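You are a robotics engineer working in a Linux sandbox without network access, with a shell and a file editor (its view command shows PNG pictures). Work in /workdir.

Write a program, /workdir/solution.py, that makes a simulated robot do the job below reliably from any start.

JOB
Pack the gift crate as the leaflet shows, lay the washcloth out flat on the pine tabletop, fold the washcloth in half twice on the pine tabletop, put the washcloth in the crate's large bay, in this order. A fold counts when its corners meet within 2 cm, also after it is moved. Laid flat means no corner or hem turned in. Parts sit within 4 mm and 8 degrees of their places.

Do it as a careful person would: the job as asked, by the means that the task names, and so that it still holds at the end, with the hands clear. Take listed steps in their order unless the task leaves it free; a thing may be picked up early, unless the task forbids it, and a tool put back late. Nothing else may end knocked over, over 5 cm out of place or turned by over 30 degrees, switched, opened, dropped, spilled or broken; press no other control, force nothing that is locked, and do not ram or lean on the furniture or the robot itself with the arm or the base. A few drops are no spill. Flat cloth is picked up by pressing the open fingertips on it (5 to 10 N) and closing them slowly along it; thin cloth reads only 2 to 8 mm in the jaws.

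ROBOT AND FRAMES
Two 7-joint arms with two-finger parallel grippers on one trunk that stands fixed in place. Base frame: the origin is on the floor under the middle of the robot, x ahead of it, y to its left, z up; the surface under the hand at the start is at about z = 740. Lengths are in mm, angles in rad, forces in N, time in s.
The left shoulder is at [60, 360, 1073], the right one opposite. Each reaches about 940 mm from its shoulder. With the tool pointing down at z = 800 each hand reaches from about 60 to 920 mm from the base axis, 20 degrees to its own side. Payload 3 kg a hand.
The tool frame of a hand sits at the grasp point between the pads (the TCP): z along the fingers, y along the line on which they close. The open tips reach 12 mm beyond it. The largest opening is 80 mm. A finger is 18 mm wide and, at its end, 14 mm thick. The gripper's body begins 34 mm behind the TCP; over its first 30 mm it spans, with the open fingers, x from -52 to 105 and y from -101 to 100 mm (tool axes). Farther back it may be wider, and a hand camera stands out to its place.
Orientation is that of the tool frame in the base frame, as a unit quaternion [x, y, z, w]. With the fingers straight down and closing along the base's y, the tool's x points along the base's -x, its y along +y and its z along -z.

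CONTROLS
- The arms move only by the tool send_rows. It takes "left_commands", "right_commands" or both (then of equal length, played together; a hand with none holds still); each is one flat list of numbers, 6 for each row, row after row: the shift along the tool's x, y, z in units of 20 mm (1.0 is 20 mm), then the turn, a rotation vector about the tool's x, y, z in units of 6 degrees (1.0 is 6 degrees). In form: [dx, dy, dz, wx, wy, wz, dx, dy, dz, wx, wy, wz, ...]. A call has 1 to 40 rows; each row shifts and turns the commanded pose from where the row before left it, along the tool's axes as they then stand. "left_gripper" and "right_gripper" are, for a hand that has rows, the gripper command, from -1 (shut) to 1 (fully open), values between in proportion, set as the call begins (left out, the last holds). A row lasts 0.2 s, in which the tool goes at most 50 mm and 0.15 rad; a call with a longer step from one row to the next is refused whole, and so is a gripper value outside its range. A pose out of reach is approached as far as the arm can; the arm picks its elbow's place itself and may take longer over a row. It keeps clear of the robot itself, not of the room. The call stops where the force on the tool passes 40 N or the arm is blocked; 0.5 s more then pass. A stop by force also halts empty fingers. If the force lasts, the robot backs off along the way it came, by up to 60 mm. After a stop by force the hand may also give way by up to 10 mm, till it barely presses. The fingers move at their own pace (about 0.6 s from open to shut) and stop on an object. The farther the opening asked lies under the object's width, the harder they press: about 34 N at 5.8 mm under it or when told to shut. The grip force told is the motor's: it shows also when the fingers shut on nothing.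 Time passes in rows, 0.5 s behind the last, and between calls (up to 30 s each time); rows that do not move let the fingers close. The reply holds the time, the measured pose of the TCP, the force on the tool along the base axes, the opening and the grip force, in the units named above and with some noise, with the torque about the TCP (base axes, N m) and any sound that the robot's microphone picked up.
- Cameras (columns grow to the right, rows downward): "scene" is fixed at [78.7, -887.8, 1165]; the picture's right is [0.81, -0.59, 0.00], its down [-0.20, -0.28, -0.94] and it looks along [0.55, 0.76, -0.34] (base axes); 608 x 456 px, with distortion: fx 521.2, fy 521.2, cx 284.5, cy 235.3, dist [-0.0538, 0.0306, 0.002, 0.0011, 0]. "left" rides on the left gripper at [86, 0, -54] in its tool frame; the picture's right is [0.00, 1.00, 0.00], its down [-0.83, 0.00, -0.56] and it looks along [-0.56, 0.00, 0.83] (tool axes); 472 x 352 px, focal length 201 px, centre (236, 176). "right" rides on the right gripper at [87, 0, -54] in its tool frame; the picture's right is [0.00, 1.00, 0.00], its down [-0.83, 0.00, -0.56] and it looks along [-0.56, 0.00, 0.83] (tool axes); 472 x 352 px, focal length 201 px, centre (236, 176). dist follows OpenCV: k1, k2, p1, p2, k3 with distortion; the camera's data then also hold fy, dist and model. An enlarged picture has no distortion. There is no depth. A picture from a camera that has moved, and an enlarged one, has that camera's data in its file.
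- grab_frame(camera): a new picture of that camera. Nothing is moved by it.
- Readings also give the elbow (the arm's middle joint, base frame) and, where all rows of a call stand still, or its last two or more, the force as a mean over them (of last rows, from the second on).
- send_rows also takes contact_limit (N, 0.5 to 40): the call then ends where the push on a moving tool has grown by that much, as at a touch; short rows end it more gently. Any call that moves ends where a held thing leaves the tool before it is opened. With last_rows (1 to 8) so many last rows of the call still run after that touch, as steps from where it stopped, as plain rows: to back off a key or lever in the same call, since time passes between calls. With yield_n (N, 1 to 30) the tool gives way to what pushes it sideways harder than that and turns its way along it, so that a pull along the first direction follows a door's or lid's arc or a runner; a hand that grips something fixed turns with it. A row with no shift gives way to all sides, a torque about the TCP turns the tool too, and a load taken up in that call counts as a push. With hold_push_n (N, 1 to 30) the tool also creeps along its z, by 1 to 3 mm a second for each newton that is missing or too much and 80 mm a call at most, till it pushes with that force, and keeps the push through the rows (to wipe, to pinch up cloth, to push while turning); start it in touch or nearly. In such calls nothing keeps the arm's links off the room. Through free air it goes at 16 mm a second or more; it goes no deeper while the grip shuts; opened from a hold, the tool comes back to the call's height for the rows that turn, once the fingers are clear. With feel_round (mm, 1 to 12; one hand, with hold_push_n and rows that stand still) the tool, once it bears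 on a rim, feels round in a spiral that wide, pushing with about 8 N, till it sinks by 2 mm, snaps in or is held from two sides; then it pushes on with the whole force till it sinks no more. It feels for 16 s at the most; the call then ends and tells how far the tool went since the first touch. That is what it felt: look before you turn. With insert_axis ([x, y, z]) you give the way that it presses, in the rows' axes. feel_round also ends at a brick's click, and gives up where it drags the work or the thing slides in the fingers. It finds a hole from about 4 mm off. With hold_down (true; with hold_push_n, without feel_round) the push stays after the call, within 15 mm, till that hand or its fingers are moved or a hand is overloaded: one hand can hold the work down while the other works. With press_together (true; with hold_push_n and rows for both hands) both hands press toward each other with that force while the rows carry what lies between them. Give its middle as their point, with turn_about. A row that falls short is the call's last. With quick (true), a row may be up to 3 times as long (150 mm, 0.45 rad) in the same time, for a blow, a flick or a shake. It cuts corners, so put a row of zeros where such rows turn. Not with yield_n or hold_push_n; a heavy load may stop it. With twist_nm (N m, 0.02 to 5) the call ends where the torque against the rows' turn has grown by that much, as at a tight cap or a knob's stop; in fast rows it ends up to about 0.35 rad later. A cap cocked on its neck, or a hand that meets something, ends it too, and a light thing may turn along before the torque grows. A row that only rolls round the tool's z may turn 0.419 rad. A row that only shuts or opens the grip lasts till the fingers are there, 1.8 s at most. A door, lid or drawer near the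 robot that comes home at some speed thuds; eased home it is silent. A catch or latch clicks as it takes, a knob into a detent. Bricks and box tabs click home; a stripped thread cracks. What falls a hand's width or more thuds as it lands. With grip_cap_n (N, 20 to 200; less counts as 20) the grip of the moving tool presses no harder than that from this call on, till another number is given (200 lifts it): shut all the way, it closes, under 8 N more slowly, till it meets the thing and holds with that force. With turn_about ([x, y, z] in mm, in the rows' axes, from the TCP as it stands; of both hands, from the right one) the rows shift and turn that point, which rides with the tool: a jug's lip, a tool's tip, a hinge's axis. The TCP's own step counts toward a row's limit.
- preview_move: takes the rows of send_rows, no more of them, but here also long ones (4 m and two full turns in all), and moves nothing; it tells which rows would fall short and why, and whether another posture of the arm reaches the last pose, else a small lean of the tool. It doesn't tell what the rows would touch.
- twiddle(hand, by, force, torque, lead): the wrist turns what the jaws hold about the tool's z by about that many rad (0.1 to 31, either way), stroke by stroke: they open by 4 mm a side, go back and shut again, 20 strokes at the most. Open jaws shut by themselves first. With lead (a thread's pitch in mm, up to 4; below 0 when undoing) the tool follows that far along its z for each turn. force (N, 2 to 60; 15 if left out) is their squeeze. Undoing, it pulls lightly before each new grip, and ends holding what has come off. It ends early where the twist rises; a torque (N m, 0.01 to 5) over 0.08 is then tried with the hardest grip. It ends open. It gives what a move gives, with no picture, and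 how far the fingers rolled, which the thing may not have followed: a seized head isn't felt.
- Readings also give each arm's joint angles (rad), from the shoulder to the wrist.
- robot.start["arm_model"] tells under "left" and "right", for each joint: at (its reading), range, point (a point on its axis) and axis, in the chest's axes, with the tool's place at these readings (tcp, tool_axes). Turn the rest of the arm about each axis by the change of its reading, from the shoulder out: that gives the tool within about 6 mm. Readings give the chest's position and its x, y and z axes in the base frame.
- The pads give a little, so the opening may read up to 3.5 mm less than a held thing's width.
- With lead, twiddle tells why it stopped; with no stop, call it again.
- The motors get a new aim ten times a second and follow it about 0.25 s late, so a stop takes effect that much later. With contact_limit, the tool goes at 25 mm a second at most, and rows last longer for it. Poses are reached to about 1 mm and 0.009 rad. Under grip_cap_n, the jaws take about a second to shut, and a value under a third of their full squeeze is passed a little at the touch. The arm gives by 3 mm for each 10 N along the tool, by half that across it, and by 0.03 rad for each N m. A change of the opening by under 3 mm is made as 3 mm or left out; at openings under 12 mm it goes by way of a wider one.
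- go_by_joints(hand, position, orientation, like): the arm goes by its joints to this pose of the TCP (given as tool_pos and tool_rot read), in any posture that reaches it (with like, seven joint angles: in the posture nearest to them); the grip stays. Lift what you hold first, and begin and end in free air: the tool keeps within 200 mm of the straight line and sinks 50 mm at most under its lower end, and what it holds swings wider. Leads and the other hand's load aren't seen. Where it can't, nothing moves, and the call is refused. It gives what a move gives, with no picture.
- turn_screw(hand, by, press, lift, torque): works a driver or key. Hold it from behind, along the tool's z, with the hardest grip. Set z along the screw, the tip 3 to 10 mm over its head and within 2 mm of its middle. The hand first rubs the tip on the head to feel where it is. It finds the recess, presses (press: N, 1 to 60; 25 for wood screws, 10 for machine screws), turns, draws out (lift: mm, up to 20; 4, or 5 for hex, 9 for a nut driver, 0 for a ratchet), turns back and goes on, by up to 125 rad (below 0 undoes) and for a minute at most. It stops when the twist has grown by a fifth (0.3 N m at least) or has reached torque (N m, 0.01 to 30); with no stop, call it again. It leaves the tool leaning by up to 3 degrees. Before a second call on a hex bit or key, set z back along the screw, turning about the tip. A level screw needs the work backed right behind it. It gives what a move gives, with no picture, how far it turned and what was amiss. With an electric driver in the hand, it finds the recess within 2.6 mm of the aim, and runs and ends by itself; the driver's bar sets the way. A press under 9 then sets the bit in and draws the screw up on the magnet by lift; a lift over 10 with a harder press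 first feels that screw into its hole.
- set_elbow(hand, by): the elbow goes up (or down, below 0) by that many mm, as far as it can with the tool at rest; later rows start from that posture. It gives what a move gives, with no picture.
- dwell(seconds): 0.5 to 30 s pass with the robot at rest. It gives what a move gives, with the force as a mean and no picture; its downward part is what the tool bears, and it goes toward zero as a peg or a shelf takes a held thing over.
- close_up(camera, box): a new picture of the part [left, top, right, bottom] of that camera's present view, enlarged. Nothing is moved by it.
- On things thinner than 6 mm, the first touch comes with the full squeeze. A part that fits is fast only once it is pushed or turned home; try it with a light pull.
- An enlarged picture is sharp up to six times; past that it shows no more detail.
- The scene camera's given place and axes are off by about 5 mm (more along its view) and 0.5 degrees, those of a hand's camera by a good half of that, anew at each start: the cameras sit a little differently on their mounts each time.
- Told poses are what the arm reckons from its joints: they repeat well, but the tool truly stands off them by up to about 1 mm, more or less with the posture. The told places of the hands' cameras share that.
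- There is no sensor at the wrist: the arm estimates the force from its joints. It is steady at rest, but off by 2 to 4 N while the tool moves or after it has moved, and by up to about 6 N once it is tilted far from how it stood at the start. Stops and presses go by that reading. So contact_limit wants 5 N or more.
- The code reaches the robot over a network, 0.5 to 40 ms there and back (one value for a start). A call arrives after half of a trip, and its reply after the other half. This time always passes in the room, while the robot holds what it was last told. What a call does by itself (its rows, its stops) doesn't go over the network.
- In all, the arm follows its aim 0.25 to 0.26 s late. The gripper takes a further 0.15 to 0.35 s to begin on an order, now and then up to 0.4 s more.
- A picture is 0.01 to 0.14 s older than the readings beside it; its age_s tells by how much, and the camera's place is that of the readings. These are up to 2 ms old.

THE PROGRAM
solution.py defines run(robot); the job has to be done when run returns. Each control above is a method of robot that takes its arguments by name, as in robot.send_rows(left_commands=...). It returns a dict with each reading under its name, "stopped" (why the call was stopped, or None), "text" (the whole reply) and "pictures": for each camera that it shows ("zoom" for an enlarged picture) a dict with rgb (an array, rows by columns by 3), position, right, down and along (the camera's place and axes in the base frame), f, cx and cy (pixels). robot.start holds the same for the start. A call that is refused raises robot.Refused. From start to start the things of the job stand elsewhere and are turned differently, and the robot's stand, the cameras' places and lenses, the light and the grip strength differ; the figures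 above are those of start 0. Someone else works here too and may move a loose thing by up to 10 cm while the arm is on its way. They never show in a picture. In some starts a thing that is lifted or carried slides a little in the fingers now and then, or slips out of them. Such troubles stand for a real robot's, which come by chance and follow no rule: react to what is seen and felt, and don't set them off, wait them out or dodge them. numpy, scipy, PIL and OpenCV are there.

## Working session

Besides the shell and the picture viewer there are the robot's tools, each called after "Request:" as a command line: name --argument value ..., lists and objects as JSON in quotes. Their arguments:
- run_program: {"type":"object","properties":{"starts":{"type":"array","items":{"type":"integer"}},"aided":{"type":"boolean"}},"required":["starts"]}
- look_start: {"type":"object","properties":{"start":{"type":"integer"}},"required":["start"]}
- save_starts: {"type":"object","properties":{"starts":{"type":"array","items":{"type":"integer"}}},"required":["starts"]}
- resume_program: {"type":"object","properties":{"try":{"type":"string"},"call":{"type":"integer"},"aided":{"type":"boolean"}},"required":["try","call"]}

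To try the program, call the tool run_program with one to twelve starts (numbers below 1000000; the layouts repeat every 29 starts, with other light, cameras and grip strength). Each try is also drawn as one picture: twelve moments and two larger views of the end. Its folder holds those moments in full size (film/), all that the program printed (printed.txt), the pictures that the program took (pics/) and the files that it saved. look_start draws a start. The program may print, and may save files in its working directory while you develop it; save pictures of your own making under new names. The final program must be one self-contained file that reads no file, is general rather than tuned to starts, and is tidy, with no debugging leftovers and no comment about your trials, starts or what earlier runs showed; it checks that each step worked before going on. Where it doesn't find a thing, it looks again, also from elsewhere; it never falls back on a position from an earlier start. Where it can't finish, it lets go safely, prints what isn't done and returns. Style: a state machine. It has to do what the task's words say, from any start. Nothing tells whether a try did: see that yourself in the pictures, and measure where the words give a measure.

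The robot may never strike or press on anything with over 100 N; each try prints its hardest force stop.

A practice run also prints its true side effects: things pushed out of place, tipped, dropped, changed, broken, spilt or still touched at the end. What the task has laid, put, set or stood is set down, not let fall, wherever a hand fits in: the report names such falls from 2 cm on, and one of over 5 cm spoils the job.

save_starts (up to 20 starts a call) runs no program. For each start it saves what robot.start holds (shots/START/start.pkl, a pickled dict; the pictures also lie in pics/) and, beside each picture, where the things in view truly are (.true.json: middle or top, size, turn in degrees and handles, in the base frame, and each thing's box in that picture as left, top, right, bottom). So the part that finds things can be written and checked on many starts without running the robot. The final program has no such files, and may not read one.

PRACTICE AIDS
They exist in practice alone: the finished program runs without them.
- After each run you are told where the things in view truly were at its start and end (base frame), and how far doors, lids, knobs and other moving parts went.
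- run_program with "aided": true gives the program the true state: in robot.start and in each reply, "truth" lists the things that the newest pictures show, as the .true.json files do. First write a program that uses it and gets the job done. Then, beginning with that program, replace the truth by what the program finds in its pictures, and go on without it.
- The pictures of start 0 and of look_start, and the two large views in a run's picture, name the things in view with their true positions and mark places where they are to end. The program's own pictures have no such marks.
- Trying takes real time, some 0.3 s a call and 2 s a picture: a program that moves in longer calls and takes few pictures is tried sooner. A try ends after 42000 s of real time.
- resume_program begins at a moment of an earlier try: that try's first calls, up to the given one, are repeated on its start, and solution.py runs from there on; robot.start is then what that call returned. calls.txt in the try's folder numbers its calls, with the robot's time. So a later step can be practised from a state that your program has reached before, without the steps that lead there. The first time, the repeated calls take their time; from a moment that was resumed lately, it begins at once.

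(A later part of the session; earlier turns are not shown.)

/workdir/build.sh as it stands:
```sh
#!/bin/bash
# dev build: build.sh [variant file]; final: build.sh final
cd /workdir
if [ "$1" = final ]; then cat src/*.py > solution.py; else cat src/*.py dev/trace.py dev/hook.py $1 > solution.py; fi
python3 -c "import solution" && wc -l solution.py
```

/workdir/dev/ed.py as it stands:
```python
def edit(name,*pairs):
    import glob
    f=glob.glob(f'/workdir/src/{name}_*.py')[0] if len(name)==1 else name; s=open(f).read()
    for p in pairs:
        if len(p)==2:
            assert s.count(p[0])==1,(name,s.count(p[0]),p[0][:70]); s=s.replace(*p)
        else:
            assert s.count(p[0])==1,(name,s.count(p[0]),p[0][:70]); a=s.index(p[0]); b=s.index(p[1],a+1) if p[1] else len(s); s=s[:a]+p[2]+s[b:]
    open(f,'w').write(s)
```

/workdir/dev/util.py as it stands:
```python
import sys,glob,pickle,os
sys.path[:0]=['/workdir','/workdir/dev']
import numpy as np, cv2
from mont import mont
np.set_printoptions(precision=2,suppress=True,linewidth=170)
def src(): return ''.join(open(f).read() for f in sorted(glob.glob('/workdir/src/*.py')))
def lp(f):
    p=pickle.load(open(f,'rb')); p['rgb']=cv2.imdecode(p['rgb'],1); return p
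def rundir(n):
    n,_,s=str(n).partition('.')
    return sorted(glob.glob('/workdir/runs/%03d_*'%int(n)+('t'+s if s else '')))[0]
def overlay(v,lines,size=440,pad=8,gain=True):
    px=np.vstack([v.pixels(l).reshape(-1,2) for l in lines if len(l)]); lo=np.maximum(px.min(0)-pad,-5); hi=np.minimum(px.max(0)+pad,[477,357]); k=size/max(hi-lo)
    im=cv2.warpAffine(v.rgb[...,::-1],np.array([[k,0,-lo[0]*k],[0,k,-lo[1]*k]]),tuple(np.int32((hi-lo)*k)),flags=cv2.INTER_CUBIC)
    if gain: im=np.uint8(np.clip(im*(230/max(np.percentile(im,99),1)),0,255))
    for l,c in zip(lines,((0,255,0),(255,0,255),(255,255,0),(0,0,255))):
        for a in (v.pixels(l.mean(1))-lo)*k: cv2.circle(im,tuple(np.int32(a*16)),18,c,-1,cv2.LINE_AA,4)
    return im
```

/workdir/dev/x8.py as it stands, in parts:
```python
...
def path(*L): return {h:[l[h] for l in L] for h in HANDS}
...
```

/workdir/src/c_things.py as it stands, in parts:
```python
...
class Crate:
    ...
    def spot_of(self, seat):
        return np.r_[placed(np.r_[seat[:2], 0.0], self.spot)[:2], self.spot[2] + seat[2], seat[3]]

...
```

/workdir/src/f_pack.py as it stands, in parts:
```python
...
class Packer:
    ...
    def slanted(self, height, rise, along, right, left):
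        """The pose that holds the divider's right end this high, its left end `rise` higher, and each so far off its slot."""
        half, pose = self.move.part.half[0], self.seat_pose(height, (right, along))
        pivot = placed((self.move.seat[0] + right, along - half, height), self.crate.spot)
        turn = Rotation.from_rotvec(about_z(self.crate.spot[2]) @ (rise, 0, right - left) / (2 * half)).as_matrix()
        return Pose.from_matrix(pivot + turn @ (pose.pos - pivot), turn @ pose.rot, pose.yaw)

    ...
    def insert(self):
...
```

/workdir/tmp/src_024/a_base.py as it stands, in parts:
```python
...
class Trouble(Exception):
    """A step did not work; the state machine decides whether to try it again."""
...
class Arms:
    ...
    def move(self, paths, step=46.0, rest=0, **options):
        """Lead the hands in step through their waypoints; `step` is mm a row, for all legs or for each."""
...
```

Request:
run_program --starts '[200,204,207,230,231,232,233,234,235,236,237,238]' --aided true

```text
start 200: the program ran to its end; ended at 90 s after 53 calls; force stops 0; side effects: none; picture: runs/025_start200/film.png
truly, at the start (base frame, mm): crate divider middle [693.0, -230.0, 771.0], turned -12.0 degrees; bubble bath bottle middle [626.0, -370.0, 782.0], turned -130.0 degrees; lip balm middle [653.0, -311.0, 769.0], turned -19.0 degrees; guest soap middle [742.0, -394.0, 760.0], turned -30.0 degrees; gift ball middle [536.0, -235.0, 765.0], turned 141.0 degrees; gift ball middle [832.0, -373.0, 765.0], turned -113.0 degrees; gift ball middle [730.0, -314.0, 765.0], turned 15.0 degrees; washcloth middle [724.0, 243.0, 759.0], its own corners [[770.0, 329.0, 743.0], [668.0, 266.0, 743.0], [742.0, 73.0, 743.0], [835.0, 243.0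, 743.0]], 35% lying open; pine tabletop top [798.0, -10.0, 740.0], turned -90.0 degrees; crate's large bay top [642.0, -75.0, 745.0], turned -90.0 degrees; divider rest middle [693.0, -230.0, 749.0], turned -102.0 degrees; pine gift crate middle [706.0, -75.0, 760.0], turned -90.0 degrees; leaflet middle [982.0, -200.0, 873.0], turned -90.0 degrees
truly, at the end (base frame, mm): crate divider middle [739.0, -77.0, 772.0], turned -90.0 degrees; bubble bath bottle middle [626.0, -370.0, 782.0], turned -130.0 degrees; lip balm middle [653.0, -311.0, 769.0], turned -19.0 degrees; guest soap middle [742.0, -394.0, 760.0], turned -30.0 degrees; gift ball middle [536.0, -235.0, 765.0], turned 141.0 degrees; gift ball middle [832.0, -373.0, 765.0], turned -113.0 degrees; gift ball middle [730.0, -314.0, 765.0], turned 15.0 degrees; washcloth middle [724.0, 243.0, 759.0], its own corners [[770.0, 329.0, 743.0], [668.0, 266.0, 743.0], [742.0, 73.0, 743.0], [835.0, 243.0, 743.0]], 35% lying open; pine tabletop top [798.0, -10.0, 740.0], turned -90.0 degrees; crate's large bay top [643.0, -78.0, 745.0], turned -90.0 degrees; pine gift crate middle [707.0, -78.0, 760.0], turned -90.0 degrees; divider rest middle [693.0, -228.0, 749.0], turned -102.0 degrees; leaflet middle [982.0, -200.0, 873.0], turned -90.0 degrees
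truly, parts that move: light switch rocker turns from -7 (shut) to 7 (open) degrees: 7 at the start, 7 to 7 on the way, 7 at the end
8.9 R[1] [738.4,-78.9,792.5] y90.2 l[0.2,0.0] F[0.2,0.6,-0.7] g13.0 
        ~ pine gift crate [707, -78, 760] y-90 t0
  #52 t90.2 R[3] [737.6,-79.7,830.3] y90.2 l[0.2,0.0] F[0.2,0.6,-1.7] g13.0 
  #53 close_up {'camera': 'right', 'box': [0, 0, 269, 282]}
  crate [708.1 -77.2   0.    0. ] 0.95
Not done: pack the crate, lay the washcloth flat, fold it once, fold it twice, put it in the bay
CPU 11

start 204: the program ran to its end; ended at 97 s after 54 calls; force stops 0; side effects: none; picture: runs/025_start204/film.png
truly, at the start (base frame, mm): crate divider middle [414.0, -280.0, 771.0], turned -5.0 degrees; bubble bath bottle middle [516.0, -386.0, 782.0], turned 3.0 degrees; lip balm middle [576.0, -344.0, 769.0], turned 27.0 degrees; guest soap middle [610.0, -295.0, 760.0], turned -12.0 degrees; gift ball middle [362.0, -450.0, 765.0], turned -147.0 degrees; gift ball middle [578.0, -425.0, 765.0], turned -75.0 degrees; gift ball middle [360.0, -369.0, 765.0], turned -42.0 degrees; washcloth middle [561.0, 172.0, 758.0], its own corners [[558.0, 283.0, 743.0], [501.0, 186.0, 743.0], [591.0, 1.0, 743.0], [675.0, 207.0, 744.0]], 37% lying open; pine tabletop top [598.0, -60.0, 740.0], turned -90.0 degrees; crate's large bay top [442.0, -125.0, 745.0], turned -90.0 degrees; pine gift crate middle [506.0, -125.0, 760.0], turned -90.0 degrees; divider rest middle [414.0, -280.0, 749.0], turned -95.0 degrees; leaflet middle [782.0, -250.0, 873.0], turned -90.0 degrees; light switch rocker middle [884.0, -430.0, 1193.0], turned to 7.0 degrees (shut -7.0, open 7.0)
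truly, at the end (base frame, mm): crate divider middle [538.0, -125.0, 772.0], turned -90.0 degrees; bubble bath bottle middle [516.0, -386.0, 782.0], turned 3.0 degrees; lip balm middle [576.0, -344.0, 769.0], turned 27.0 degrees; guest soap middle [610.0, -295.0, 760.0], turned -12.0 degrees; gift ball middle [362.0, -450.0, 765.0], turned -147.0 degrees; gift ball middle [578.0, -425.0, 765.0], turned -75.0 degrees; gift ball middle [360.0, -369.0, 765.0], turned -42.0 degrees; washcloth middle [561.0, 172.0, 758.0], its own corners [[558.0, 283.0, 743.0], [501.0, 186.0, 743.0], [591.0, 1.0, 743.0], [675.0, 207.0, 744.0]], 37% lying open; pine tabletop top [598.0, -60.0, 740.0], turned -90.0 degrees; crate's large bay top [442.0, -125.0, 745.0], turned -90.0 degrees; pine gift crate middle [506.0, -125.0, 760.0], turned -90.0 degrees; divider rest middle [415.0, -278.0, 749.0], turned -94.0 degrees; leaflet middle [782.0, -250.0, 873.0], turned -90.0 degrees
truly, parts that move: light switch rocker turns from -7 (shut) to 7 (open) degrees: 7 at the start, 7 to 7 on the way, 7 at the end
5, 772] y-90 t0
DEPTH divider 5.7
  #52 t96.1 R[1] [537.9,-125.6,791.0] y90.1 l[0.1,9.8] F[-0.1,-0.7,0.6] g12.9 
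  #53 t97.2 R[3] [537.3,-125.7,828.6] y90.1 l[0.1,9.8] F[0.6,-0.2,-2.6] g12.9 
  #54 close_up {'camera': 'right', 'box': [0, 0, 304, 267]}
  crate [ 506.1 -124.5   -0.1    0. ] 0.94
Not done: pack the crate, lay the washcloth flat, fold it once, fold it twice, put it in the bay
CPU 11

start 207: the program ran to its end; ended at 89 s after 52 calls; force stops 0; side effects: none; picture: runs/025_start207/film.png
truly, at the start (base frame, mm): crate divider middle [553.0, -228.0, 771.0], turned -1.0 degrees; bubble bath bottle middle [568.0, -406.0, 782.0], turned 153.0 degrees; lip balm middle [635.0, -381.0, 769.0], turned -91.0 degrees; guest soap middle [701.0, -270.0, 760.0], turned 30.0 degrees; gift ball middle [498.0, -303.0, 765.0], turned 121.0 degrees; gift ball middle [741.0, -337.0, 765.0], turned 0.0 degrees; gift ball middle [604.0, -318.0, 765.0], turned 65.0 degrees; washcloth middle [600.0, 254.0, 759.0], its own corners [[618.0, 344.0, 743.0], [537.0, 273.0, 743.0], [628.0, 81.0, 743.0], [710.0, 279.0, 744.0]], 37% lying open; pine tabletop top [698.0, -10.0, 740.0], turned -90.0 degrees; crate's large bay top [542.0, -75.0, 745.0], turned -90.0 degrees; divider rest middle [553.0, -228.0, 749.0], turned -91.0 degrees; pine gift crate middle [606.0, -75.0, 760.0], turned -90.0 degrees; leaflet middle [882.0, -200.0, 873.0], turned -90.0 degrees; light switch rocker middle [984.0, -380.0, 1193.0], turned to 7.0 degrees (shut -7.0, open 7.0)
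truly, at the end (base frame, mm): crate divider middle [637.0, -81.0, 772.0], turned 90.0 degrees; bubble bath bottle middle [568.0, -406.0, 782.0], turned 153.0 degrees; lip balm middle [635.0, -381.0, 769.0], turned -91.0 degrees; guest soap middle [701.0, -270.0, 760.0], turned 30.0 degrees; gift ball middle [498.0, -303.0, 765.0], turned 121.0 degrees; gift ball middle [741.0, -337.0, 765.0], turned 0.0 degrees; gift ball middle [604.0, -318.0, 765.0], turned 65.0 degrees; washcloth middle [600.0, 254.0, 759.0], its own corners [[618.0, 344.0, 743.0], [537.0, 273.0, 743.0], [628.0, 81.0, 743.0], [710.0, 279.0, 744.0]], 37% lying open; pine tabletop top [698.0, -10.0, 740.0], turned -90.0 degrees; crate's large bay top [541.0, -81.0, 745.0], turned -90.0 degrees; pine gift crate middle [606.0, -81.0, 760.0], turned -90.0 degrees; divider rest middle [553.0, -227.0, 749.0], turned -91.0 degrees; leaflet middle [882.0, -200.0, 873.0], turned -90.0 degrees; leaflet middle [872.0, -10.0, 531.0], turned -90.0 degrees
truly, parts that move: light switch rocker turns from -7 (shut) to 7 (open) degrees: 7 at the start, 7 to 7 on the way, 7 at the end
87.7 R[1] [637.6,-82.2,792.8] y90.2 l[0.0,-0.2] F[0.0,0.1,1.1] g12.9 
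        ~ crate divider [637, -81, 772] y90 t0
  #51 t88.8 R[3] [637.5,-83.3,830.5] y90.2 l[-0.1,-0.1] F[-0.9,0.2,0.8] g12.9 
  #52 close_up {'camera': 'right', 'box': [0, 0, 284, 289]}
  crate [605.8 -81.   -0.1   0. ] 0.95
Not done: pack the crate, lay the washcloth flat, fold it once, fold it twice, put it in the bay
CPU 12

start 230: the program ran to its end; ended at 100 s after 54 calls; force stops 0; side effects: none; picture: runs/025_start230/film.png
truly, at the start (base frame, mm): crate divider middle [502.0, -273.0, 771.0], turned 4.0 degrees; bubble bath bottle middle [611.0, -360.0, 782.0], turned 179.0 degrees; lip balm middle [704.0, -447.0, 769.0], turned -43.0 degrees; guest soap middle [661.0, -307.0, 760.0], turned 17.0 degrees; gift ball middle [462.0, -361.0, 765.0], turned -88.0 degrees; gift ball middle [394.0, -448.0, 765.0], turned -77.0 degrees; gift ball middle [496.0, -441.0, 765.0], turned -67.0 degrees; washcloth middle [566.0, 202.0, 758.0], its own corners [[545.0, 289.0, 743.0], [504.0, 195.0, 743.0], [666.0, 57.0, 743.0], [658.0, 274.0, 744.0]], 36% lying open; pine tabletop top [648.0, -60.0, 740.0], turned -90.0 degrees; crate's large bay top [492.0, -125.0, 745.0], turned -90.0 degrees; divider rest middle [502.0, -273.0, 749.0], turned -86.0 degrees; pine gift crate middle [556.0, -125.0, 760.0], turned -90.0 degrees; leaflet middle [832.0, -250.0, 873.0], turned -90.0 degrees
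truly, at the end (base frame, mm): crate divider middle [588.0, -128.0, 772.0], turned 90.0 degrees; bubble bath bottle middle [611.0, -360.0, 782.0], turned 179.0 degrees; lip balm middle [704.0, -447.0, 769.0], turned -43.0 degrees; guest soap middle [661.0, -307.0, 760.0], turned 17.0 degrees; gift ball middle [462.0, -361.0, 765.0], turned -88.0 degrees; gift ball middle [394.0, -448.0, 765.0], turned -77.0 degrees; gift ball middle [496.0, -441.0, 765.0], turned -67.0 degrees; washcloth middle [566.0, 202.0, 758.0], its own corners [[545.0, 289.0, 743.0], [504.0, 195.0, 743.0], [666.0, 57.0, 743.0], [658.0, 274.0, 744.0]], 36% lying open; pine tabletop top [648.0, -60.0, 740.0], turned -90.0 degrees; crate's large bay top [492.0, -129.0, 745.0], turned -90.0 degrees; pine gift crate middle [556.0, -129.0, 760.0], turned -90.0 degrees; leaflet middle [832.0, -250.0, 873.0], turned -90.0 degrees; leaflet middle [822.0, -60.0, 531.0], turned -90.0 degrees
truly, parts that move: light switch rocker turns from -7 (shut) to 7 (open) degrees: 7 at the start, 7 to 7 on the way, 7 at the end
, 772] y90 t0
DEPTH divider 6.1
  #52 t98.7 R[1] [588.6,-129.7,792.5] y90.0 l[-0.1,-0.1] F[-0.9,0.9,0.3] g13.0 
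  #53 t99.8 R[3] [589.3,-130.5,830.2] y90.0 l[0.0,-0.2] F[0.0,-0.6,-1.0] g13.0 
  #54 close_up {'camera': 'right', 'box': [0, 0, 278, 290]}
  crate [ 556.7 -128.7   -0.1    0. ] 0.94
Not done: pack the crate, lay the washcloth flat, fold it once, fold it twice, put it in the bay
CPU 11

start 231: the program ran to its end; ended at 99 s after 53 calls; force stops 0; side effects: none; picture: runs/025_start231/film.png
truly, at the start (base frame, mm): crate divider middle [661.0, -220.0, 771.0], turned -5.0 degrees; bubble bath bottle middle [666.0, -289.0, 782.0], turned -84.0 degrees; lip balm middle [579.0, -288.0, 769.0], turned -44.0 degrees; guest soap middle [732.0, -376.0, 760.0], turned -146.0 degrees; gift ball middle [508.0, -377.0, 765.0], turned 32.0 degrees; gift ball middle [822.0, -290.0, 765.0], turned 49.0 degrees; gift ball middle [629.0, -348.0, 765.0], turned 176.0 degrees; washcloth middle [720.0, 277.0, 760.0], its own corners [[768.0, 373.0, 743.0], [675.0, 308.0, 744.0], [679.0, 113.0, 743.0], [832.0, 260.0, 743.0]], 35% lying open; pine tabletop top [798.0, -10.0, 740.0], turned -90.0 degrees; crate's large bay top [642.0, -75.0, 745.0], turned -90.0 degrees; pine gift crate middle [706.0, -75.0, 760.0], turned -90.0 degrees
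truly, at the end (base frame, mm): crate divider middle [740.0, -79.0, 772.0], turned 90.0 degrees; bubble bath bottle middle [666.0, -289.0, 782.0], turned -84.0 degrees; lip balm middle [579.0, -288.0, 769.0], turned -44.0 degrees; guest soap middle [732.0, -376.0, 760.0], turned -146.0 degrees; gift ball middle [508.0, -377.0, 765.0], turned 32.0 degrees; gift ball middle [822.0, -290.0, 765.0], turned 49.0 degrees; gift ball middle [629.0, -348.0, 765.0], turned 176.0 degrees; washcloth middle [720.0, 277.0, 760.0], its own corners [[768.0, 373.0, 743.0], [675.0, 308.0, 744.0], [679.0, 113.0, 743.0], [832.0, 260.0, 743.0]], 35% lying open; crate's large bay top [644.0, -79.0, 745.0], turned -90.0 degrees; pine gift crate middle [708.0, -80.0, 760.0], turned -90.0 degrees; divider rest middle [661.0, -220.0, 749.0], turned -95.0 degrees; leaflet middle [982.0, -200.0, 873.0], turned -90.0 degrees; leaflet middle [972.0, -10.0, 531.0], turned -90.0 degrees
740, -79, 772] y90 t0
DEPTH divider 6.5
  #51 t97.5 R[1] [738.9,-79.1,791.9] y89.8 l[-0.1,9.8] F[-1.4,1.1,1.0] g13.0 
  #52 t98.6 R[3] [739.0,-79.3,830.0] y89.8 l[-0.1,9.8] F[-1.6,0.7,0.3] g13.0 
  #53 close_up {'camera': 'right', 'box': [0, 0, 286, 262]}
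  crate [706.7 -79.7  -0.4   0. ] 0.88
Not done: pack the crate, lay the washcloth flat, fold it once, fold it twice, put it in the bay
CPU 11

start 232: the program ran to its end; ended at 98 s after 54 calls; force stops 0; side effects: none; picture: runs/025_start232/film.png
truly, at the start (base frame, mm): crate divider middle [552.0, -239.0, 771.0], turned -4.0 degrees; bubble bath bottle middle [559.0, -401.0, 782.0], turned -49.0 degrees; lip balm middle [371.0, -346.0, 769.0], turned 141.0 degrees; guest soap middle [638.0, -342.0, 760.0], turned -145.0 degrees; gift ball middle [451.0, -399.0, 765.0], turned 143.0 degrees; gift ball middle [539.0, -325.0, 765.0], turned 0.0 degrees; gift ball middle [400.0, -240.0, 765.0], turned -77.0 degrees; washcloth middle [616.0, 260.0, 759.0], its own corners [[591.0, 371.0, 743.0], [556.0, 265.0, 743.0], [688.0, 100.0, 743.0], [717.0, 312.0, 744.0]], 35% lying open; pine tabletop top [648.0, -10.0, 740.0], turned -90.0 degrees; crate's large bay top [492.0, -75.0, 745.0], turned -90.0 degrees; divider rest middle [552.0, -239.0, 749.0], turned -94.0 degrees; leaflet middle [832.0, -200.0, 873.0], turned -90.0 degrees; pine gift crate middle [556.0, -75.0, 760.0], turned -90.0 degrees; light switch rocker middle [934.0, -380.0, 1193.0], turned to 7.0 degrees (shut -7.0, open 7.0)
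truly, at the end (base frame, mm): crate divider middle [589.0, -77.0, 772.0], turned -90.0 degrees; bubble bath bottle middle [559.0, -401.0, 782.0], turned -49.0 degrees; lip balm middle [371.0, -346.0, 769.0], turned 141.0 degrees; guest soap middle [638.0, -342.0, 760.0], turned -145.0 degrees; gift ball middle [451.0, -399.0, 765.0], turned 143.0 degrees; gift ball middle [539.0, -325.0, 765.0], turned 0.0 degrees; gift ball middle [400.0, -240.0, 765.0], turned -77.0 degrees; washcloth middle [616.0, 260.0, 759.0], its own corners [[591.0, 371.0, 743.0], [556.0, 265.0, 743.0], [688.0, 100.0, 743.0], [717.0, 312.0, 744.0]], 35% lying open; pine tabletop top [648.0, -10.0, 740.0], turned -90.0 degrees; crate's large bay top [493.0, -77.0, 745.0], turned -90.0 degrees; pine gift crate middle [558.0, -77.0, 760.0], turned -90.0 degrees; divider rest middle [552.0, -239.0, 749.0], turned -94.0 degrees; leaflet middle [832.0, -200.0, 873.0], turned -90.0 degrees
truly, parts that move: light switch rocker turns from -7 (shut) to 7 (open) degrees: 7 at the start, 7 to 7 on the way, 7 at the end
[558, -77, 760] y-90 t0
DEPTH divider 6.3
  #52 t96.6 R[1] [589.8,-80.2,792.6] y90.0 l[0.0,0.2] F[0.6,0.0,0.6] g12.9 
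  #53 t97.7 R[3] [589.2,-80.0,830.3] y90.0 l[0.0,0.2] F[0.2,-1.1,-1.4] g12.9 
  #54 close_up {'camera': 'right', 'box': [0, 0, 287, 285]}
  crate [559.1 -77.6  -0.2   0. ] 0.95
Not done: pack the crate, lay the washcloth flat, fold it once, fold it twice, put it in the bay
CPU 11

start 233: the program ran to its end; ended at 100 s after 54 calls; force stops 0; side effects: none; picture: runs/025_start233/film.png
truly, at the start (base frame, mm): crate divider middle [414.0, -280.0, 771.0], turned -5.0 degrees; bubble bath bottle middle [516.0, -386.0, 782.0], turned 3.0 degrees; lip balm middle [576.0, -344.0, 769.0], turned 27.0 degrees; guest soap middle [610.0, -295.0, 760.0], turned -12.0 degrees; gift ball middle [362.0, -450.0, 765.0], turned -147.0 degrees; gift ball middle [578.0, -425.0, 765.0], turned -75.0 degrees; gift ball middle [360.0, -369.0, 765.0], turned -42.0 degrees; washcloth middle [561.0, 172.0, 758.0], its own corners [[558.0, 283.0, 743.0], [501.0, 186.0, 743.0], [591.0, 1.0, 743.0], [675.0, 207.0, 744.0]], 37% lying open; pine tabletop top [598.0, -60.0, 740.0], turned -90.0 degrees; crate's large bay top [442.0, -125.0, 745.0], turned -90.0 degrees; divider rest middle [414.0, -280.0, 749.0], turned -95.0 degrees; pine gift crate middle [506.0, -125.0, 760.0], turned -90.0 degrees; leaflet middle [782.0, -250.0, 873.0], turned -90.0 degrees
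truly, at the end (base frame, mm): crate divider middle [538.0, -126.0, 772.0], turned -90.0 degrees; bubble bath bottle middle [516.0, -386.0, 782.0], turned 3.0 degrees; lip balm middle [576.0, -344.0, 769.0], turned 27.0 degrees; guest soap middle [610.0, -295.0, 760.0], turned -12.0 degrees; gift ball middle [362.0, -450.0, 765.0], turned -147.0 degrees; gift ball middle [578.0, -425.0, 765.0], turned -75.0 degrees; gift ball middle [360.0, -369.0, 765.0], turned -42.0 degrees; washcloth middle [561.0, 172.0, 758.0], its own corners [[558.0, 283.0, 743.0], [501.0, 186.0, 743.0], [591.0, 1.0, 743.0], [675.0, 207.0, 744.0]], 37% lying open; pine tabletop top [598.0, -60.0, 740.0], turned -90.0 degrees; crate's large bay top [442.0, -127.0, 745.0], turned -90.0 degrees; pine gift crate middle [506.0, -127.0, 760.0], turned -90.0 degrees; divider rest middle [414.0, -279.0, 749.0], turned -95.0 degrees; leaflet middle [782.0, -250.0, 873.0], turned -90.0 degrees
truly, parts that move: light switch rocker turns from -7 (shut) to 7 (open) degrees: 7 at the start, 7 to 7 on the way, 7 at the end
 772] y-90 t0
DEPTH divider 7.0
  #52 t99.1 R[1] [538.3,-129.7,793.0] y90.3 l[-0.3,10.1] F[1.7,0.5,1.7] g13.1 
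  #53 t100.2 R[3] [538.1,-129.6,831.4] y90.2 l[-0.4,10.6] F[0.8,0.0,-0.4] g13.1 
  #54 close_up {'camera': 'right', 'box': [0, 0, 290, 264]}
  crate [ 506.5 -126.6    0.1    0. ] 0.94
Not done: pack the crate, lay the washcloth flat, fold it once, fold it twice, put it in the bay
CPU 12

start 234: the program ran to its end; ended at 91 s after 52 calls; force stops 0; side effects: none; picture: runs/025_start234/film.png
truly, at the start (base frame, mm): crate divider middle [647.0, -170.0, 771.0], turned 1.0 degrees; bubble bath bottle middle [792.0, -260.0, 782.0], turned 146.0 degrees; lip balm middle [718.0, -333.0, 769.0], turned 89.0 degrees; guest soap middle [709.0, -268.0, 760.0], turned 25.0 degrees; gift ball middle [494.0, -235.0, 765.0], turned -117.0 degrees; gift ball middle [583.0, -364.0, 765.0], turned -78.0 degrees; gift ball middle [509.0, -315.0, 765.0], turned 4.0 degrees; washcloth middle [645.0, 304.0, 759.0], its own corners [[634.0, 399.0, 743.0], [580.0, 305.0, 743.0], [721.0, 145.0, 743.0], [745.0, 359.0, 746.0]], 37% lying open; pine tabletop top [748.0, 40.0, 740.0], turned -90.0 degrees; crate's large bay top [592.0, -25.0, 745.0], turned -90.0 degrees; divider rest middle [647.0, -170.0, 749.0], turned -89.0 degrees; pine gift crate middle [656.0, -25.0, 760.0], turned -90.0 degrees; leaflet middle [932.0, -150.0, 873.0], turned -90.0 degrees
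truly, at the end (base frame, mm): crate divider middle [686.0, -31.0, 772.0], turned 90.0 degrees; bubble bath bottle middle [792.0, -260.0, 782.0], turned 146.0 degrees; lip balm middle [718.0, -333.0, 769.0], turned 89.0 degrees; guest soap middle [709.0, -268.0, 760.0], turned 25.0 degrees; gift ball middle [494.0, -235.0, 765.0], turned -117.0 degrees; gift ball middle [583.0, -364.0, 765.0], turned -78.0 degrees; gift ball middle [509.0, -315.0, 765.0], turned 4.0 degrees; washcloth middle [645.0, 304.0, 759.0], its own corners [[634.0, 399.0, 743.0], [580.0, 305.0, 743.0], [721.0, 145.0, 743.0], [745.0, 359.0, 746.0]], 37% lying open; crate's large bay top [590.0, -31.0, 745.0], turned -90.0 degrees; pine gift crate middle [654.0, -31.0, 760.0], turned -90.0 degrees; divider rest middle [647.0, -170.0, 749.0], turned -89.0 degrees; leaflet middle [932.0, -150.0, 873.0], turned -90.0 degrees; leaflet middle [922.0, 40.0, 531.0], turned -90.0 degrees
truly, parts that move: light switch rocker turns from -7 (shut) to 7 (open) degrees: 7 at the start, 7 to 7 on the way, 7 at the end
54, -31, 760] y-90 t0
DEPTH divider 6.1
  #50 t90.3 R[1] [686.0,-30.5,792.2] y90.1 l[-0.0,0.2] F[1.6,-0.7,0.3] g12.6 
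  #51 t91.4 R[3] [685.5,-30.8,830.3] y90.1 l[-0.1,0.1] F[1.4,-1.4,0.2] g12.6 
  #52 close_up {'camera': 'right', 'box': [0, 0, 279, 285]}
  crate [654.  -32.    0.1   0. ] 0.95
Not done: pack the crate, lay the washcloth flat, fold it once, fold it twice, put it in the bay
CPU 12

start 235: the program ran to its end; ended at 98 s after 54 calls; force stops 0; side effects: none; picture: runs/025_start235/film.png
truly, at the start (base frame, mm): crate divider middle [529.0, -230.0, 771.0], turned -7.0 degrees; bubble bath bottle middle [531.0, -342.0, 782.0], turned -22.0 degrees; lip balm middle [394.0, -315.0, 769.0], turned -159.0 degrees; guest soap middle [633.0, -303.0, 760.0], turned -127.0 degrees; gift ball middle [382.0, -388.0, 765.0], turned -42.0 degrees; gift ball middle [607.0, -390.0, 765.0], turned 98.0 degrees; gift ball middle [460.0, -297.0, 765.0], turned -177.0 degrees; washcloth middle [537.0, 279.0, 758.0], its own corners [[522.0, 375.0, 743.0], [474.0, 275.0, 743.0], [621.0, 121.0, 743.0], [629.0, 342.0, 744.0]], 37% lying open; pine tabletop top [648.0, -10.0, 740.0], turned -90.0 degrees; crate's large bay top [492.0, -75.0, 745.0], turned -90.0 degrees; pine gift crate middle [556.0, -75.0, 760.0], turned -90.0 degrees; divider rest middle [529.0, -230.0, 749.0], turned -97.0 degrees; leaflet middle [832.0, -200.0, 873.0], turned -90.0 degrees; light switch rocker middle [934.0, -380.0, 1193.0], turned to 7.0 degrees (shut -7.0, open 7.0)
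truly, at the end (base frame, mm): crate divider middle [587.0, -81.0, 772.0], turned 91.0 degrees; bubble bath bottle middle [531.0, -342.0, 782.0], turned -22.0 degrees; lip balm middle [394.0, -315.0, 769.0], turned -159.0 degrees; guest soap middle [633.0, -303.0, 760.0], turned -127.0 degrees; gift ball middle [382.0, -388.0, 765.0], turned -42.0 degrees; gift ball middle [607.0, -390.0, 765.0], turned 98.0 degrees; gift ball middle [460.0, -297.0, 765.0], turned -177.0 degrees; washcloth middle [537.0, 279.0, 758.0], its own corners [[522.0, 375.0, 743.0], [474.0, 275.0, 743.0], [621.0, 121.0, 743.0], [629.0, 342.0, 744.0]], 37% lying open; pine tabletop top [648.0, -10.0, 740.0], turned -90.0 degrees; crate's large bay top [491.0, -83.0, 745.0], turned -89.0 degrees; pine gift crate middle [555.0, -81.0, 760.0], turned -89.0 degrees; divider rest middle [529.0, -231.0, 749.0], turned -96.0 degrees; leaflet middle [832.0, -200.0, 873.0], turned -90.0 degrees; leaflet middle [822.0, -10.0, 531.0], turned -90.0 degrees
truly, parts that move: light switch rocker turns from -7 (shut) to 7 (open) degrees: 7 at the start, 7 to 7 on the way, 7 at the end
0.1,2.0,1.5] g12.9 
        ~ crate divider [587, -81, 772] y91 t0
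        ~ pine gift crate [555, -81, 760] y-89 t0
  #53 t98.1 R[3] [588.2,-81.4,829.2] y91.6 l[0.2,-0.2] F[-1.0,1.1,-1.1] g12.9 
  #54 close_up {'camera': 'right', 'box': [0, 0, 289, 289]}
  crate [555.2 -82.4   1.3   0. ] 0.96
Not done: pack the crate, lay the washcloth flat, fold it once, fold it twice, put it in the bay
CPU 11

start 236: the program ran to its end; ended at 95 s after 53 calls; force stops 0; side effects: gift divider is still touched; picture: runs/025_start236/film.png
truly, at the start (base frame, mm): crate divider middle [553.0, -228.0, 771.0], turned -1.0 degrees; bubble bath bottle middle [568.0, -406.0, 782.0], turned 153.0 degrees; lip balm middle [635.0, -381.0, 769.0], turned -91.0 degrees; guest soap middle [701.0, -270.0, 760.0], turned 30.0 degrees; gift ball middle [498.0, -303.0, 765.0], turned 121.0 degrees; gift ball middle [741.0, -337.0, 765.0], turned 0.0 degrees; gift ball middle [604.0, -318.0, 765.0], turned 65.0 degrees; washcloth middle [600.0, 254.0, 759.0], its own corners [[618.0, 344.0, 743.0], [537.0, 273.0, 743.0], [628.0, 81.0, 743.0], [710.0, 279.0, 744.0]], 37% lying open; pine tabletop top [698.0, -10.0, 740.0], turned -90.0 degrees; crate's large bay top [542.0, -75.0, 745.0], turned -90.0 degrees; divider rest middle [553.0, -228.0, 749.0], turned -91.0 degrees; pine gift crate middle [606.0, -75.0, 760.0], turned -90.0 degrees
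truly, at the end (base frame, mm): crate divider middle [638.0, -75.0, 789.0], turned -91.0 degrees; bubble bath bottle middle [568.0, -406.0, 782.0], turned 153.0 degrees; lip balm middle [635.0, -381.0, 769.0], turned -91.0 degrees; guest soap middle [701.0, -270.0, 760.0], turned 30.0 degrees; gift ball middle [498.0, -303.0, 765.0], turned 121.0 degrees; gift ball middle [741.0, -337.0, 765.0], turned 0.0 degrees; gift ball middle [604.0, -318.0, 765.0], turned 65.0 degrees; washcloth middle [600.0, 254.0, 759.0], its own corners [[618.0, 344.0, 743.0], [537.0, 273.0, 743.0], [628.0, 81.0, 743.0], [710.0, 279.0, 744.0]], 37% lying open; pine tabletop top [698.0, -10.0, 740.0], turned -90.0 degrees; crate's large bay top [540.0, -75.0, 745.0], turned -90.0 degrees; pine gift crate middle [604.0, -75.0, 760.0], turned -90.0 degrees; divider rest middle [553.0, -228.0, 749.0], turned -91.0 degrees; leaflet middle [882.0, -200.0, 873.0], turned -90.0 degrees
truly, parts that move: light switch rocker turns from -7 (shut) to 7 (open) degrees: 7 at the start, 7 to 7 on the way, 7 at the end
s far along as the tool got TXT stopped in row 7 (right hand): the force on the tool changed by as much as was asked; the commanded pose now lies on the row's line,as far along as the tool got
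        ~ crate divider [638, -75, 789] y-91 t10
DEPTH divider 21.6
FAILED the divider does not go in
Not done: pack the crate, lay the washcloth flat, fold it once, fold it twice, put it in the bay
CPU 11

start 237: the program ran to its end; ended at 89 s after 51 calls; force stops 0; side effects: gift divider is still touched; picture: runs/025_start237/film.png
truly, at the start (base frame, mm): crate divider middle [604.0, -137.0, 771.0], turned -4.0 degrees; bubble bath bottle middle [545.0, -300.0, 782.0], turned 22.0 degrees; lip balm middle [567.0, -235.0, 769.0], turned -47.0 degrees; guest soap middle [626.0, -233.0, 760.0], turned -128.0 degrees; gift ball middle [450.0, -268.0, 765.0], turned 36.0 degrees; gift ball middle [732.0, -239.0, 765.0], turned 100.0 degrees; gift ball middle [444.0, -142.0, 765.0], turned 90.0 degrees; washcloth middle [586.0, 372.0, 759.0], its own corners [[573.0, 469.0, 744.0], [524.0, 377.0, 743.0], [639.0, 209.0, 743.0], [686.0, 432.0, 747.0]], 36% lying open; pine tabletop top [698.0, 90.0, 740.0], turned -90.0 degrees; crate's large bay top [541.0, 25.0, 745.0], turned -90.0 degrees; divider rest middle [604.0, -137.0, 749.0], turned -94.0 degrees; pine gift crate middle [606.0, 25.0, 760.0], turned -90.0 degrees; leaflet middle [882.0, -100.0, 873.0], turned -90.0 degrees
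truly, at the end (base frame, mm): crate divider middle [639.0, 30.0, 790.0], turned -89.0 degrees; bubble bath bottle middle [545.0, -300.0, 782.0], turned 22.0 degrees; lip balm middle [567.0, -235.0, 769.0], turned -47.0 degrees; guest soap middle [626.0, -233.0, 760.0], turned -128.0 degrees; gift ball middle [450.0, -268.0, 765.0], turned 36.0 degrees; gift ball middle [732.0, -239.0, 765.0], turned 100.0 degrees; gift ball middle [444.0, -142.0, 765.0], turned 90.0 degrees; washcloth middle [586.0, 372.0, 759.0], its own corners [[573.0, 469.0, 744.0], [524.0, 377.0, 743.0], [639.0, 209.0, 743.0], [686.0, 432.0, 747.0]], 36% lying open; pine tabletop top [698.0, 90.0, 740.0], turned -90.0 degrees; crate's large bay top [541.0, 17.0, 745.0], turned -90.0 degrees; pine gift crate middle [606.0, 18.0, 760.0], turned -90.0 degrees; divider rest middle [604.0, -136.0, 749.0], turned -93.0 degrees; leaflet middle [882.0, -100.0, 873.0], turned -90.0 degrees; leaflet middle [872.0, 90.0, 531.0], turned -90.0 degrees
truly, parts that move: light switch rocker turns from -7 (shut) to 7 (open) degrees: 7 at the start, 7 to 7 on the way, 7 at the end
as far along as the tool got TXT stopped in row 7 (right hand): the force on the tool changed by as much as was asked; the commanded pose now lies on the row's line,as far along as the tool got
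        ~ crate divider [639, 30, 790] y-89 t11
DEPTH divider 22.6
FAILED the divider does not go in
Not done: pack the crate, lay the washcloth flat, fold it once, fold it twice, put it in the bay
CPU 11

start 238: the program ran to its end; ended at 93 s after 54 calls; force stops 0; side effects: none; picture: runs/025_start238/film.png
truly, at the start (base frame, mm): crate divider middle [588.0, -225.0, 771.0], turned 2.0 degrees; bubble bath bottle middle [566.0, -405.0, 782.0], turned -175.0 degrees; lip balm middle [635.0, -278.0, 769.0], turned -152.0 degrees; guest soap middle [719.0, -307.0, 760.0], turned -4.0 degrees; gift ball middle [554.0, -333.0, 765.0], turned 156.0 degrees; gift ball middle [734.0, -370.0, 765.0], turned -154.0 degrees; gift ball middle [448.0, -305.0, 765.0], turned -110.0 degrees; washcloth middle [593.0, 240.0, 759.0], its own corners [[577.0, 329.0, 743.0], [529.0, 234.0, 743.0], [681.0, 88.0, 743.0], [686.0, 300.0, 743.0]], 36% lying open; pine tabletop top [698.0, -10.0, 740.0], turned -90.0 degrees; crate's large bay top [542.0, -75.0, 745.0], turned -90.0 degrees; divider rest middle [588.0, -225.0, 749.0], turned -88.0 degrees; pine gift crate middle [606.0, -75.0, 760.0], turned -90.0 degrees; leaflet middle [882.0, -200.0, 873.0], turned -90.0 degrees
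truly, at the end (base frame, mm): crate divider middle [636.0, -83.0, 772.0], turned 91.0 degrees; bubble bath bottle middle [566.0, -405.0, 782.0], turned -175.0 degrees; lip balm middle [635.0, -278.0, 769.0], turned -152.0 degrees; guest soap middle [719.0, -307.0, 760.0], turned -4.0 degrees; gift ball middle [554.0, -333.0, 765.0], turned 156.0 degrees; gift ball middle [734.0, -370.0, 765.0], turned -154.0 degrees; gift ball middle [448.0, -305.0, 765.0], turned -110.0 degrees; washcloth middle [593.0, 240.0, 759.0], its own corners [[577.0, 329.0, 743.0], [529.0, 234.0, 743.0], [681.0, 88.0, 743.0], [686.0, 300.0, 743.0]], 36% lying open; pine tabletop top [698.0, -10.0, 740.0], turned -90.0 degrees; crate's large bay top [540.0, -84.0, 745.0], turned -89.0 degrees; pine gift crate middle [605.0, -83.0, 760.0], turned -89.0 degrees; leaflet middle [882.0, -200.0, 873.0], turned -90.0 degrees; leaflet middle [872.0, -10.0, 531.0], turned -90.0 degrees
36, -83, 772] y91 t0
DEPTH divider 10.5
  #52 t91.5 R[1] [636.5,-81.4,797.3] y90.6 l[-0.1,0.1] F[1.4,1.0,1.2] g13.2 
  #53 t92.6 R[3] [636.4,-82.3,835.7] y90.6 l[-0.1,0.1] F[0.3,-0.2,-0.4] g13.2 
  #54 close_up {'camera': 'right', 'box': [0, 0, 274, 278]}
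  crate [605.3 -83.1   0.6   0. ] 0.95
Not done: pack the crate, lay the washcloth flat, fold it once, fold it twice, put it in the bay
CPU 13
```

```bash
cd /workdir; for s in 236 237 238; do echo "== $s"; awk '/PLAN divider/{c++} c==1' runs/025_start$s/printed.txt | grep -v "cloth\|rest\|leaflet" | tail -n +8 | head -22 | cut -c1-110; done
```

```text
== 236
        ~ crate divider [552, -227, 771] y-1 t0
  #44 t73.0 R[3] [553.1,-228.2,813.5] y179.4 l[0.0,0.3] F[0.3,2.0,-1.3] g5.0 
        ~ crate divider [553, -228, 793] y-1 t0
  #45 t76.6 R[15] [637.6,-73.9,842.1] y90.3 l[-0.2,-0.1] F[0.0,-0.3,-1.3] g5.0 
        ~ crate divider [638, -73, 822] y-90 t0
  #46 close_up {'camera': 'right', 'box': [0, 0, 276, 275]}
  crate [605.8 -74.3   0.1   0. ] 0.93
  #47 t77.7 R[1] [637.6,-75.7,842.0] y88.8 l[0.1,5.0] F[0.8,2.2,-2.0] g5.0 
        ~ crate divider [638, -73, 822] y-91 t5
  #48 t83.0 R[24] [636.4,-74.9,826.6] y88.2 l[-0.1,5.0] F[-0.2,1.6,-1.7] g5.0 contact_limit=14
        ~ crate divider [636, -72, 807] y-92 t5
        ~ pine gift crate [606, -76, 760] y-90 t0
  #49 t90.3 R[34] [638.5,-81.2,819.0] y88.5 l[0.1,1.4] F[-1.1,-0.9,2.2] g5.0 contact_limit=14
        ~ crate divider [639, -79, 799] y-91 t3
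        ~ pine gift crate [604, -80, 760] y-90 t0
  #50 t91.1 R[1] [638.4,-80.0,811.7] y88.4 l[0.2,0.1] F[1.0,-1.7,3.5] g5.0 
        ~ crate divider [639, -76, 792] y-92 t8
        ~ pine gift crate [604, -76, 760] y-90 t0
  #51 t92.4 R[9] [638.1,-79.8,807.6] y88.5 l[-0.3,-0.2] F[0.0,0.1,1.4] g5.0 contact_limit=8 STOP stopped in ro
        ~ crate divider [638, -76, 788] y-92 t10
        ~ pine gift crate [604, -75, 760] y-90 t0
DEPTH divider 21.4
== 237
        ~ crate divider [604, -136, 771] y-3 t0
  #42 t67.4 R[3] [606.2,-135.9,813.6] y176.7 l[0.0,0.1] F[-0.5,2.3,-0.6] g5.0 
        ~ crate divider [604, -136, 793] y-3 t0
  #43 t71.0 R[15] [639.3,25.8,842.6] y90.2 l[-0.1,0.1] F[-0.6,0.6,-0.3] g5.0 
        ~ crate divider [639, 28, 822] y-90 t0
  #44 close_up {'camera': 'right', 'box': [0, 0, 279, 274]}
  crate [606.4  26.   -0.    0. ] 0.93
  #45 t71.8 R[1] [640.0,27.7,844.3] y90.2 l[-0.1,4.9] F[-0.2,1.3,0.3] g5.0 
        ~ crate divider [640, 31, 824] y-90 t5
  #46 t77.1 R[24] [638.8,27.7,827.7] y89.9 l[0.0,4.9] F[-0.1,0.6,-0.5] g5.0 contact_limit=14
        ~ crate divider [638, 31, 808] y-90 t5
  #47 t84.5 R[34] [640.5,21.9,818.2] y90.2 l[0.1,1.4] F[-0.7,-0.4,4.0] g5.0 contact_limit=14
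        ~ crate divider [640, 26, 798] y-90 t5
        ~ pine gift crate [606, 17, 760] y-90 t0
  #48 t85.2 R[1] [640.2,23.7,813.0] y90.6 l[-0.3,0.2] F[-0.1,-0.4,2.2] g5.0 
        ~ crate divider [640, 29, 793] y-89 t9
  #49 t86.5 R[9] [640.4,23.2,809.1] y90.6 l[-0.2,0.3] F[0.0,0.9,0.1] g5.0 contact_limit=8 STOP stopped in row 
        ~ crate divider [640, 29, 790] y-89 t11
        ~ pine gift crate [606, 18, 760] y-90 t0
DEPTH divider 22.5
  #50 t87.5 R[2] [639.7,23.2,820.9] y90.6 l[0.2,-0.1] F[0.4,1.0,-0.3] g5.0 
        ~ crate divider [639, 29, 802] y-89 t11
== 238
        ~ crate divider [588, -224, 771] y2 t0
  #42 t67.1 R[3] [588.5,-224.2,814.2] y1.7 l[0.0,0.0] F[1.8,0.9,-1.2] g4.3 
        ~ crate divider [588, -224, 794] y2 t0
  #43 t70.9 R[15] [637.9,-75.2,843.9] y90.1 l[-0.0,0.2] F[0.8,0.7,0.8] g4.3 
        ~ crate divider [638, -76, 819] y90 t0
  #44 close_up {'camera': 'right', 'box': [0, 0, 274, 269]}
  crate [606.1 -75.1   0.1   0. ] 0.93
  #45 t71.8 R[1] [636.4,-77.1,843.7] y90.6 l[0.1,5.3] F[1.5,1.3,0.5] g4.3 
        ~ crate divider [637, -76, 819] y91 t5
  #46 t77.2 R[24] [635.3,-77.2,827.8] y90.1 l[0.1,4.8] F[1.2,0.5,-0.5] g4.3 contact_limit=14
        ~ crate divider [636, -76, 803] y90 t5
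        ~ pine gift crate [605, -75, 760] y-90 t0
  #47 t84.5 R[34] [637.2,-82.6,817.4] y90.2 l[-0.2,0.9] F[0.2,1.7,-0.2] g4.3 contact_limit=14
        ~ crate divider [637, -84, 792] y90 t1
        ~ pine gift crate [605, -83, 760] y-89 t0
  #48 t85.2 R[1] [636.7,-81.4,813.5] y90.6 l[0.0,-0.2] F[0.5,1.9,0.0] g4.3 
        ~ crate divider [637, -83, 788] y91 t0
        ~ pine gift crate [605, -83, 760] y-90 t0
  #49 t87.3 R[9] [636.8,-80.9,797.2] y90.6 l[0.0,-0.2] F[1.7,0.7,-0.3] g4.3 contact_limit=8 STOP stopped in ro
        ~ crate divider [637, -82, 772] y91 t0
DEPTH divider 10.4
  #50 t88.2 R[2] [636.1,-81.2,808.7] y90.6 l[0.0,-0.2] F[2.1,1.4,-0.1] g4.3 
```

```bash
cd /workdir && cat > /tmp/e.py <<'E'
import sys; sys.path.insert(0,'dev')
from ed import edit
edit('f',
("        wiggle, play = itertools.cycle","    def insert(self):",
'''        wiggle = itertools.cycle((self.WIGGLE, -self.WIGGLE))
        stops = [(height, 17, 3.0, next(wiggle), 0) for height in np.linspace(45, 33, 8)]
        stops += [(31, 17, along, next(wiggle), 0) for along in np.linspace(2.0, -3.0, 5)] + [(29, 17, -4.0, 0, 0)]
        stops += [(29, rise, -5.0, 0, next(wiggle)) for rise in np.linspace(16, 3, 8)]
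        self.arms.move({self.move.hand: self.slanted(48, 17, 3.0, 0, 0)}, step=8)
        if self.arms.move({self.move.hand: [self.slanted(*stop) for stop in stops]}, step=1.3, contact_limit=14):
            raise Trouble("the divider has jammed")
        self.crate.spot = self.crate.spot_of(np.array([0.0, -4.5, 0.0, 0.0]))      # the wall gives way

'''),
("    WIGGLE, END_PLAY = 2.5, 4.0     # how far off the divider may be, across and along\n","    WIGGLE = 3.2                    # how far an end of the divider may be off its slot\n"),
)
E
python3 /tmp/e.py && ./build.sh && python3 dev/dry.py 15 | tail -3
```

```text
2038 solution.py
15 [797.5 140. ] The job is done.
   t396 cpu18 
```

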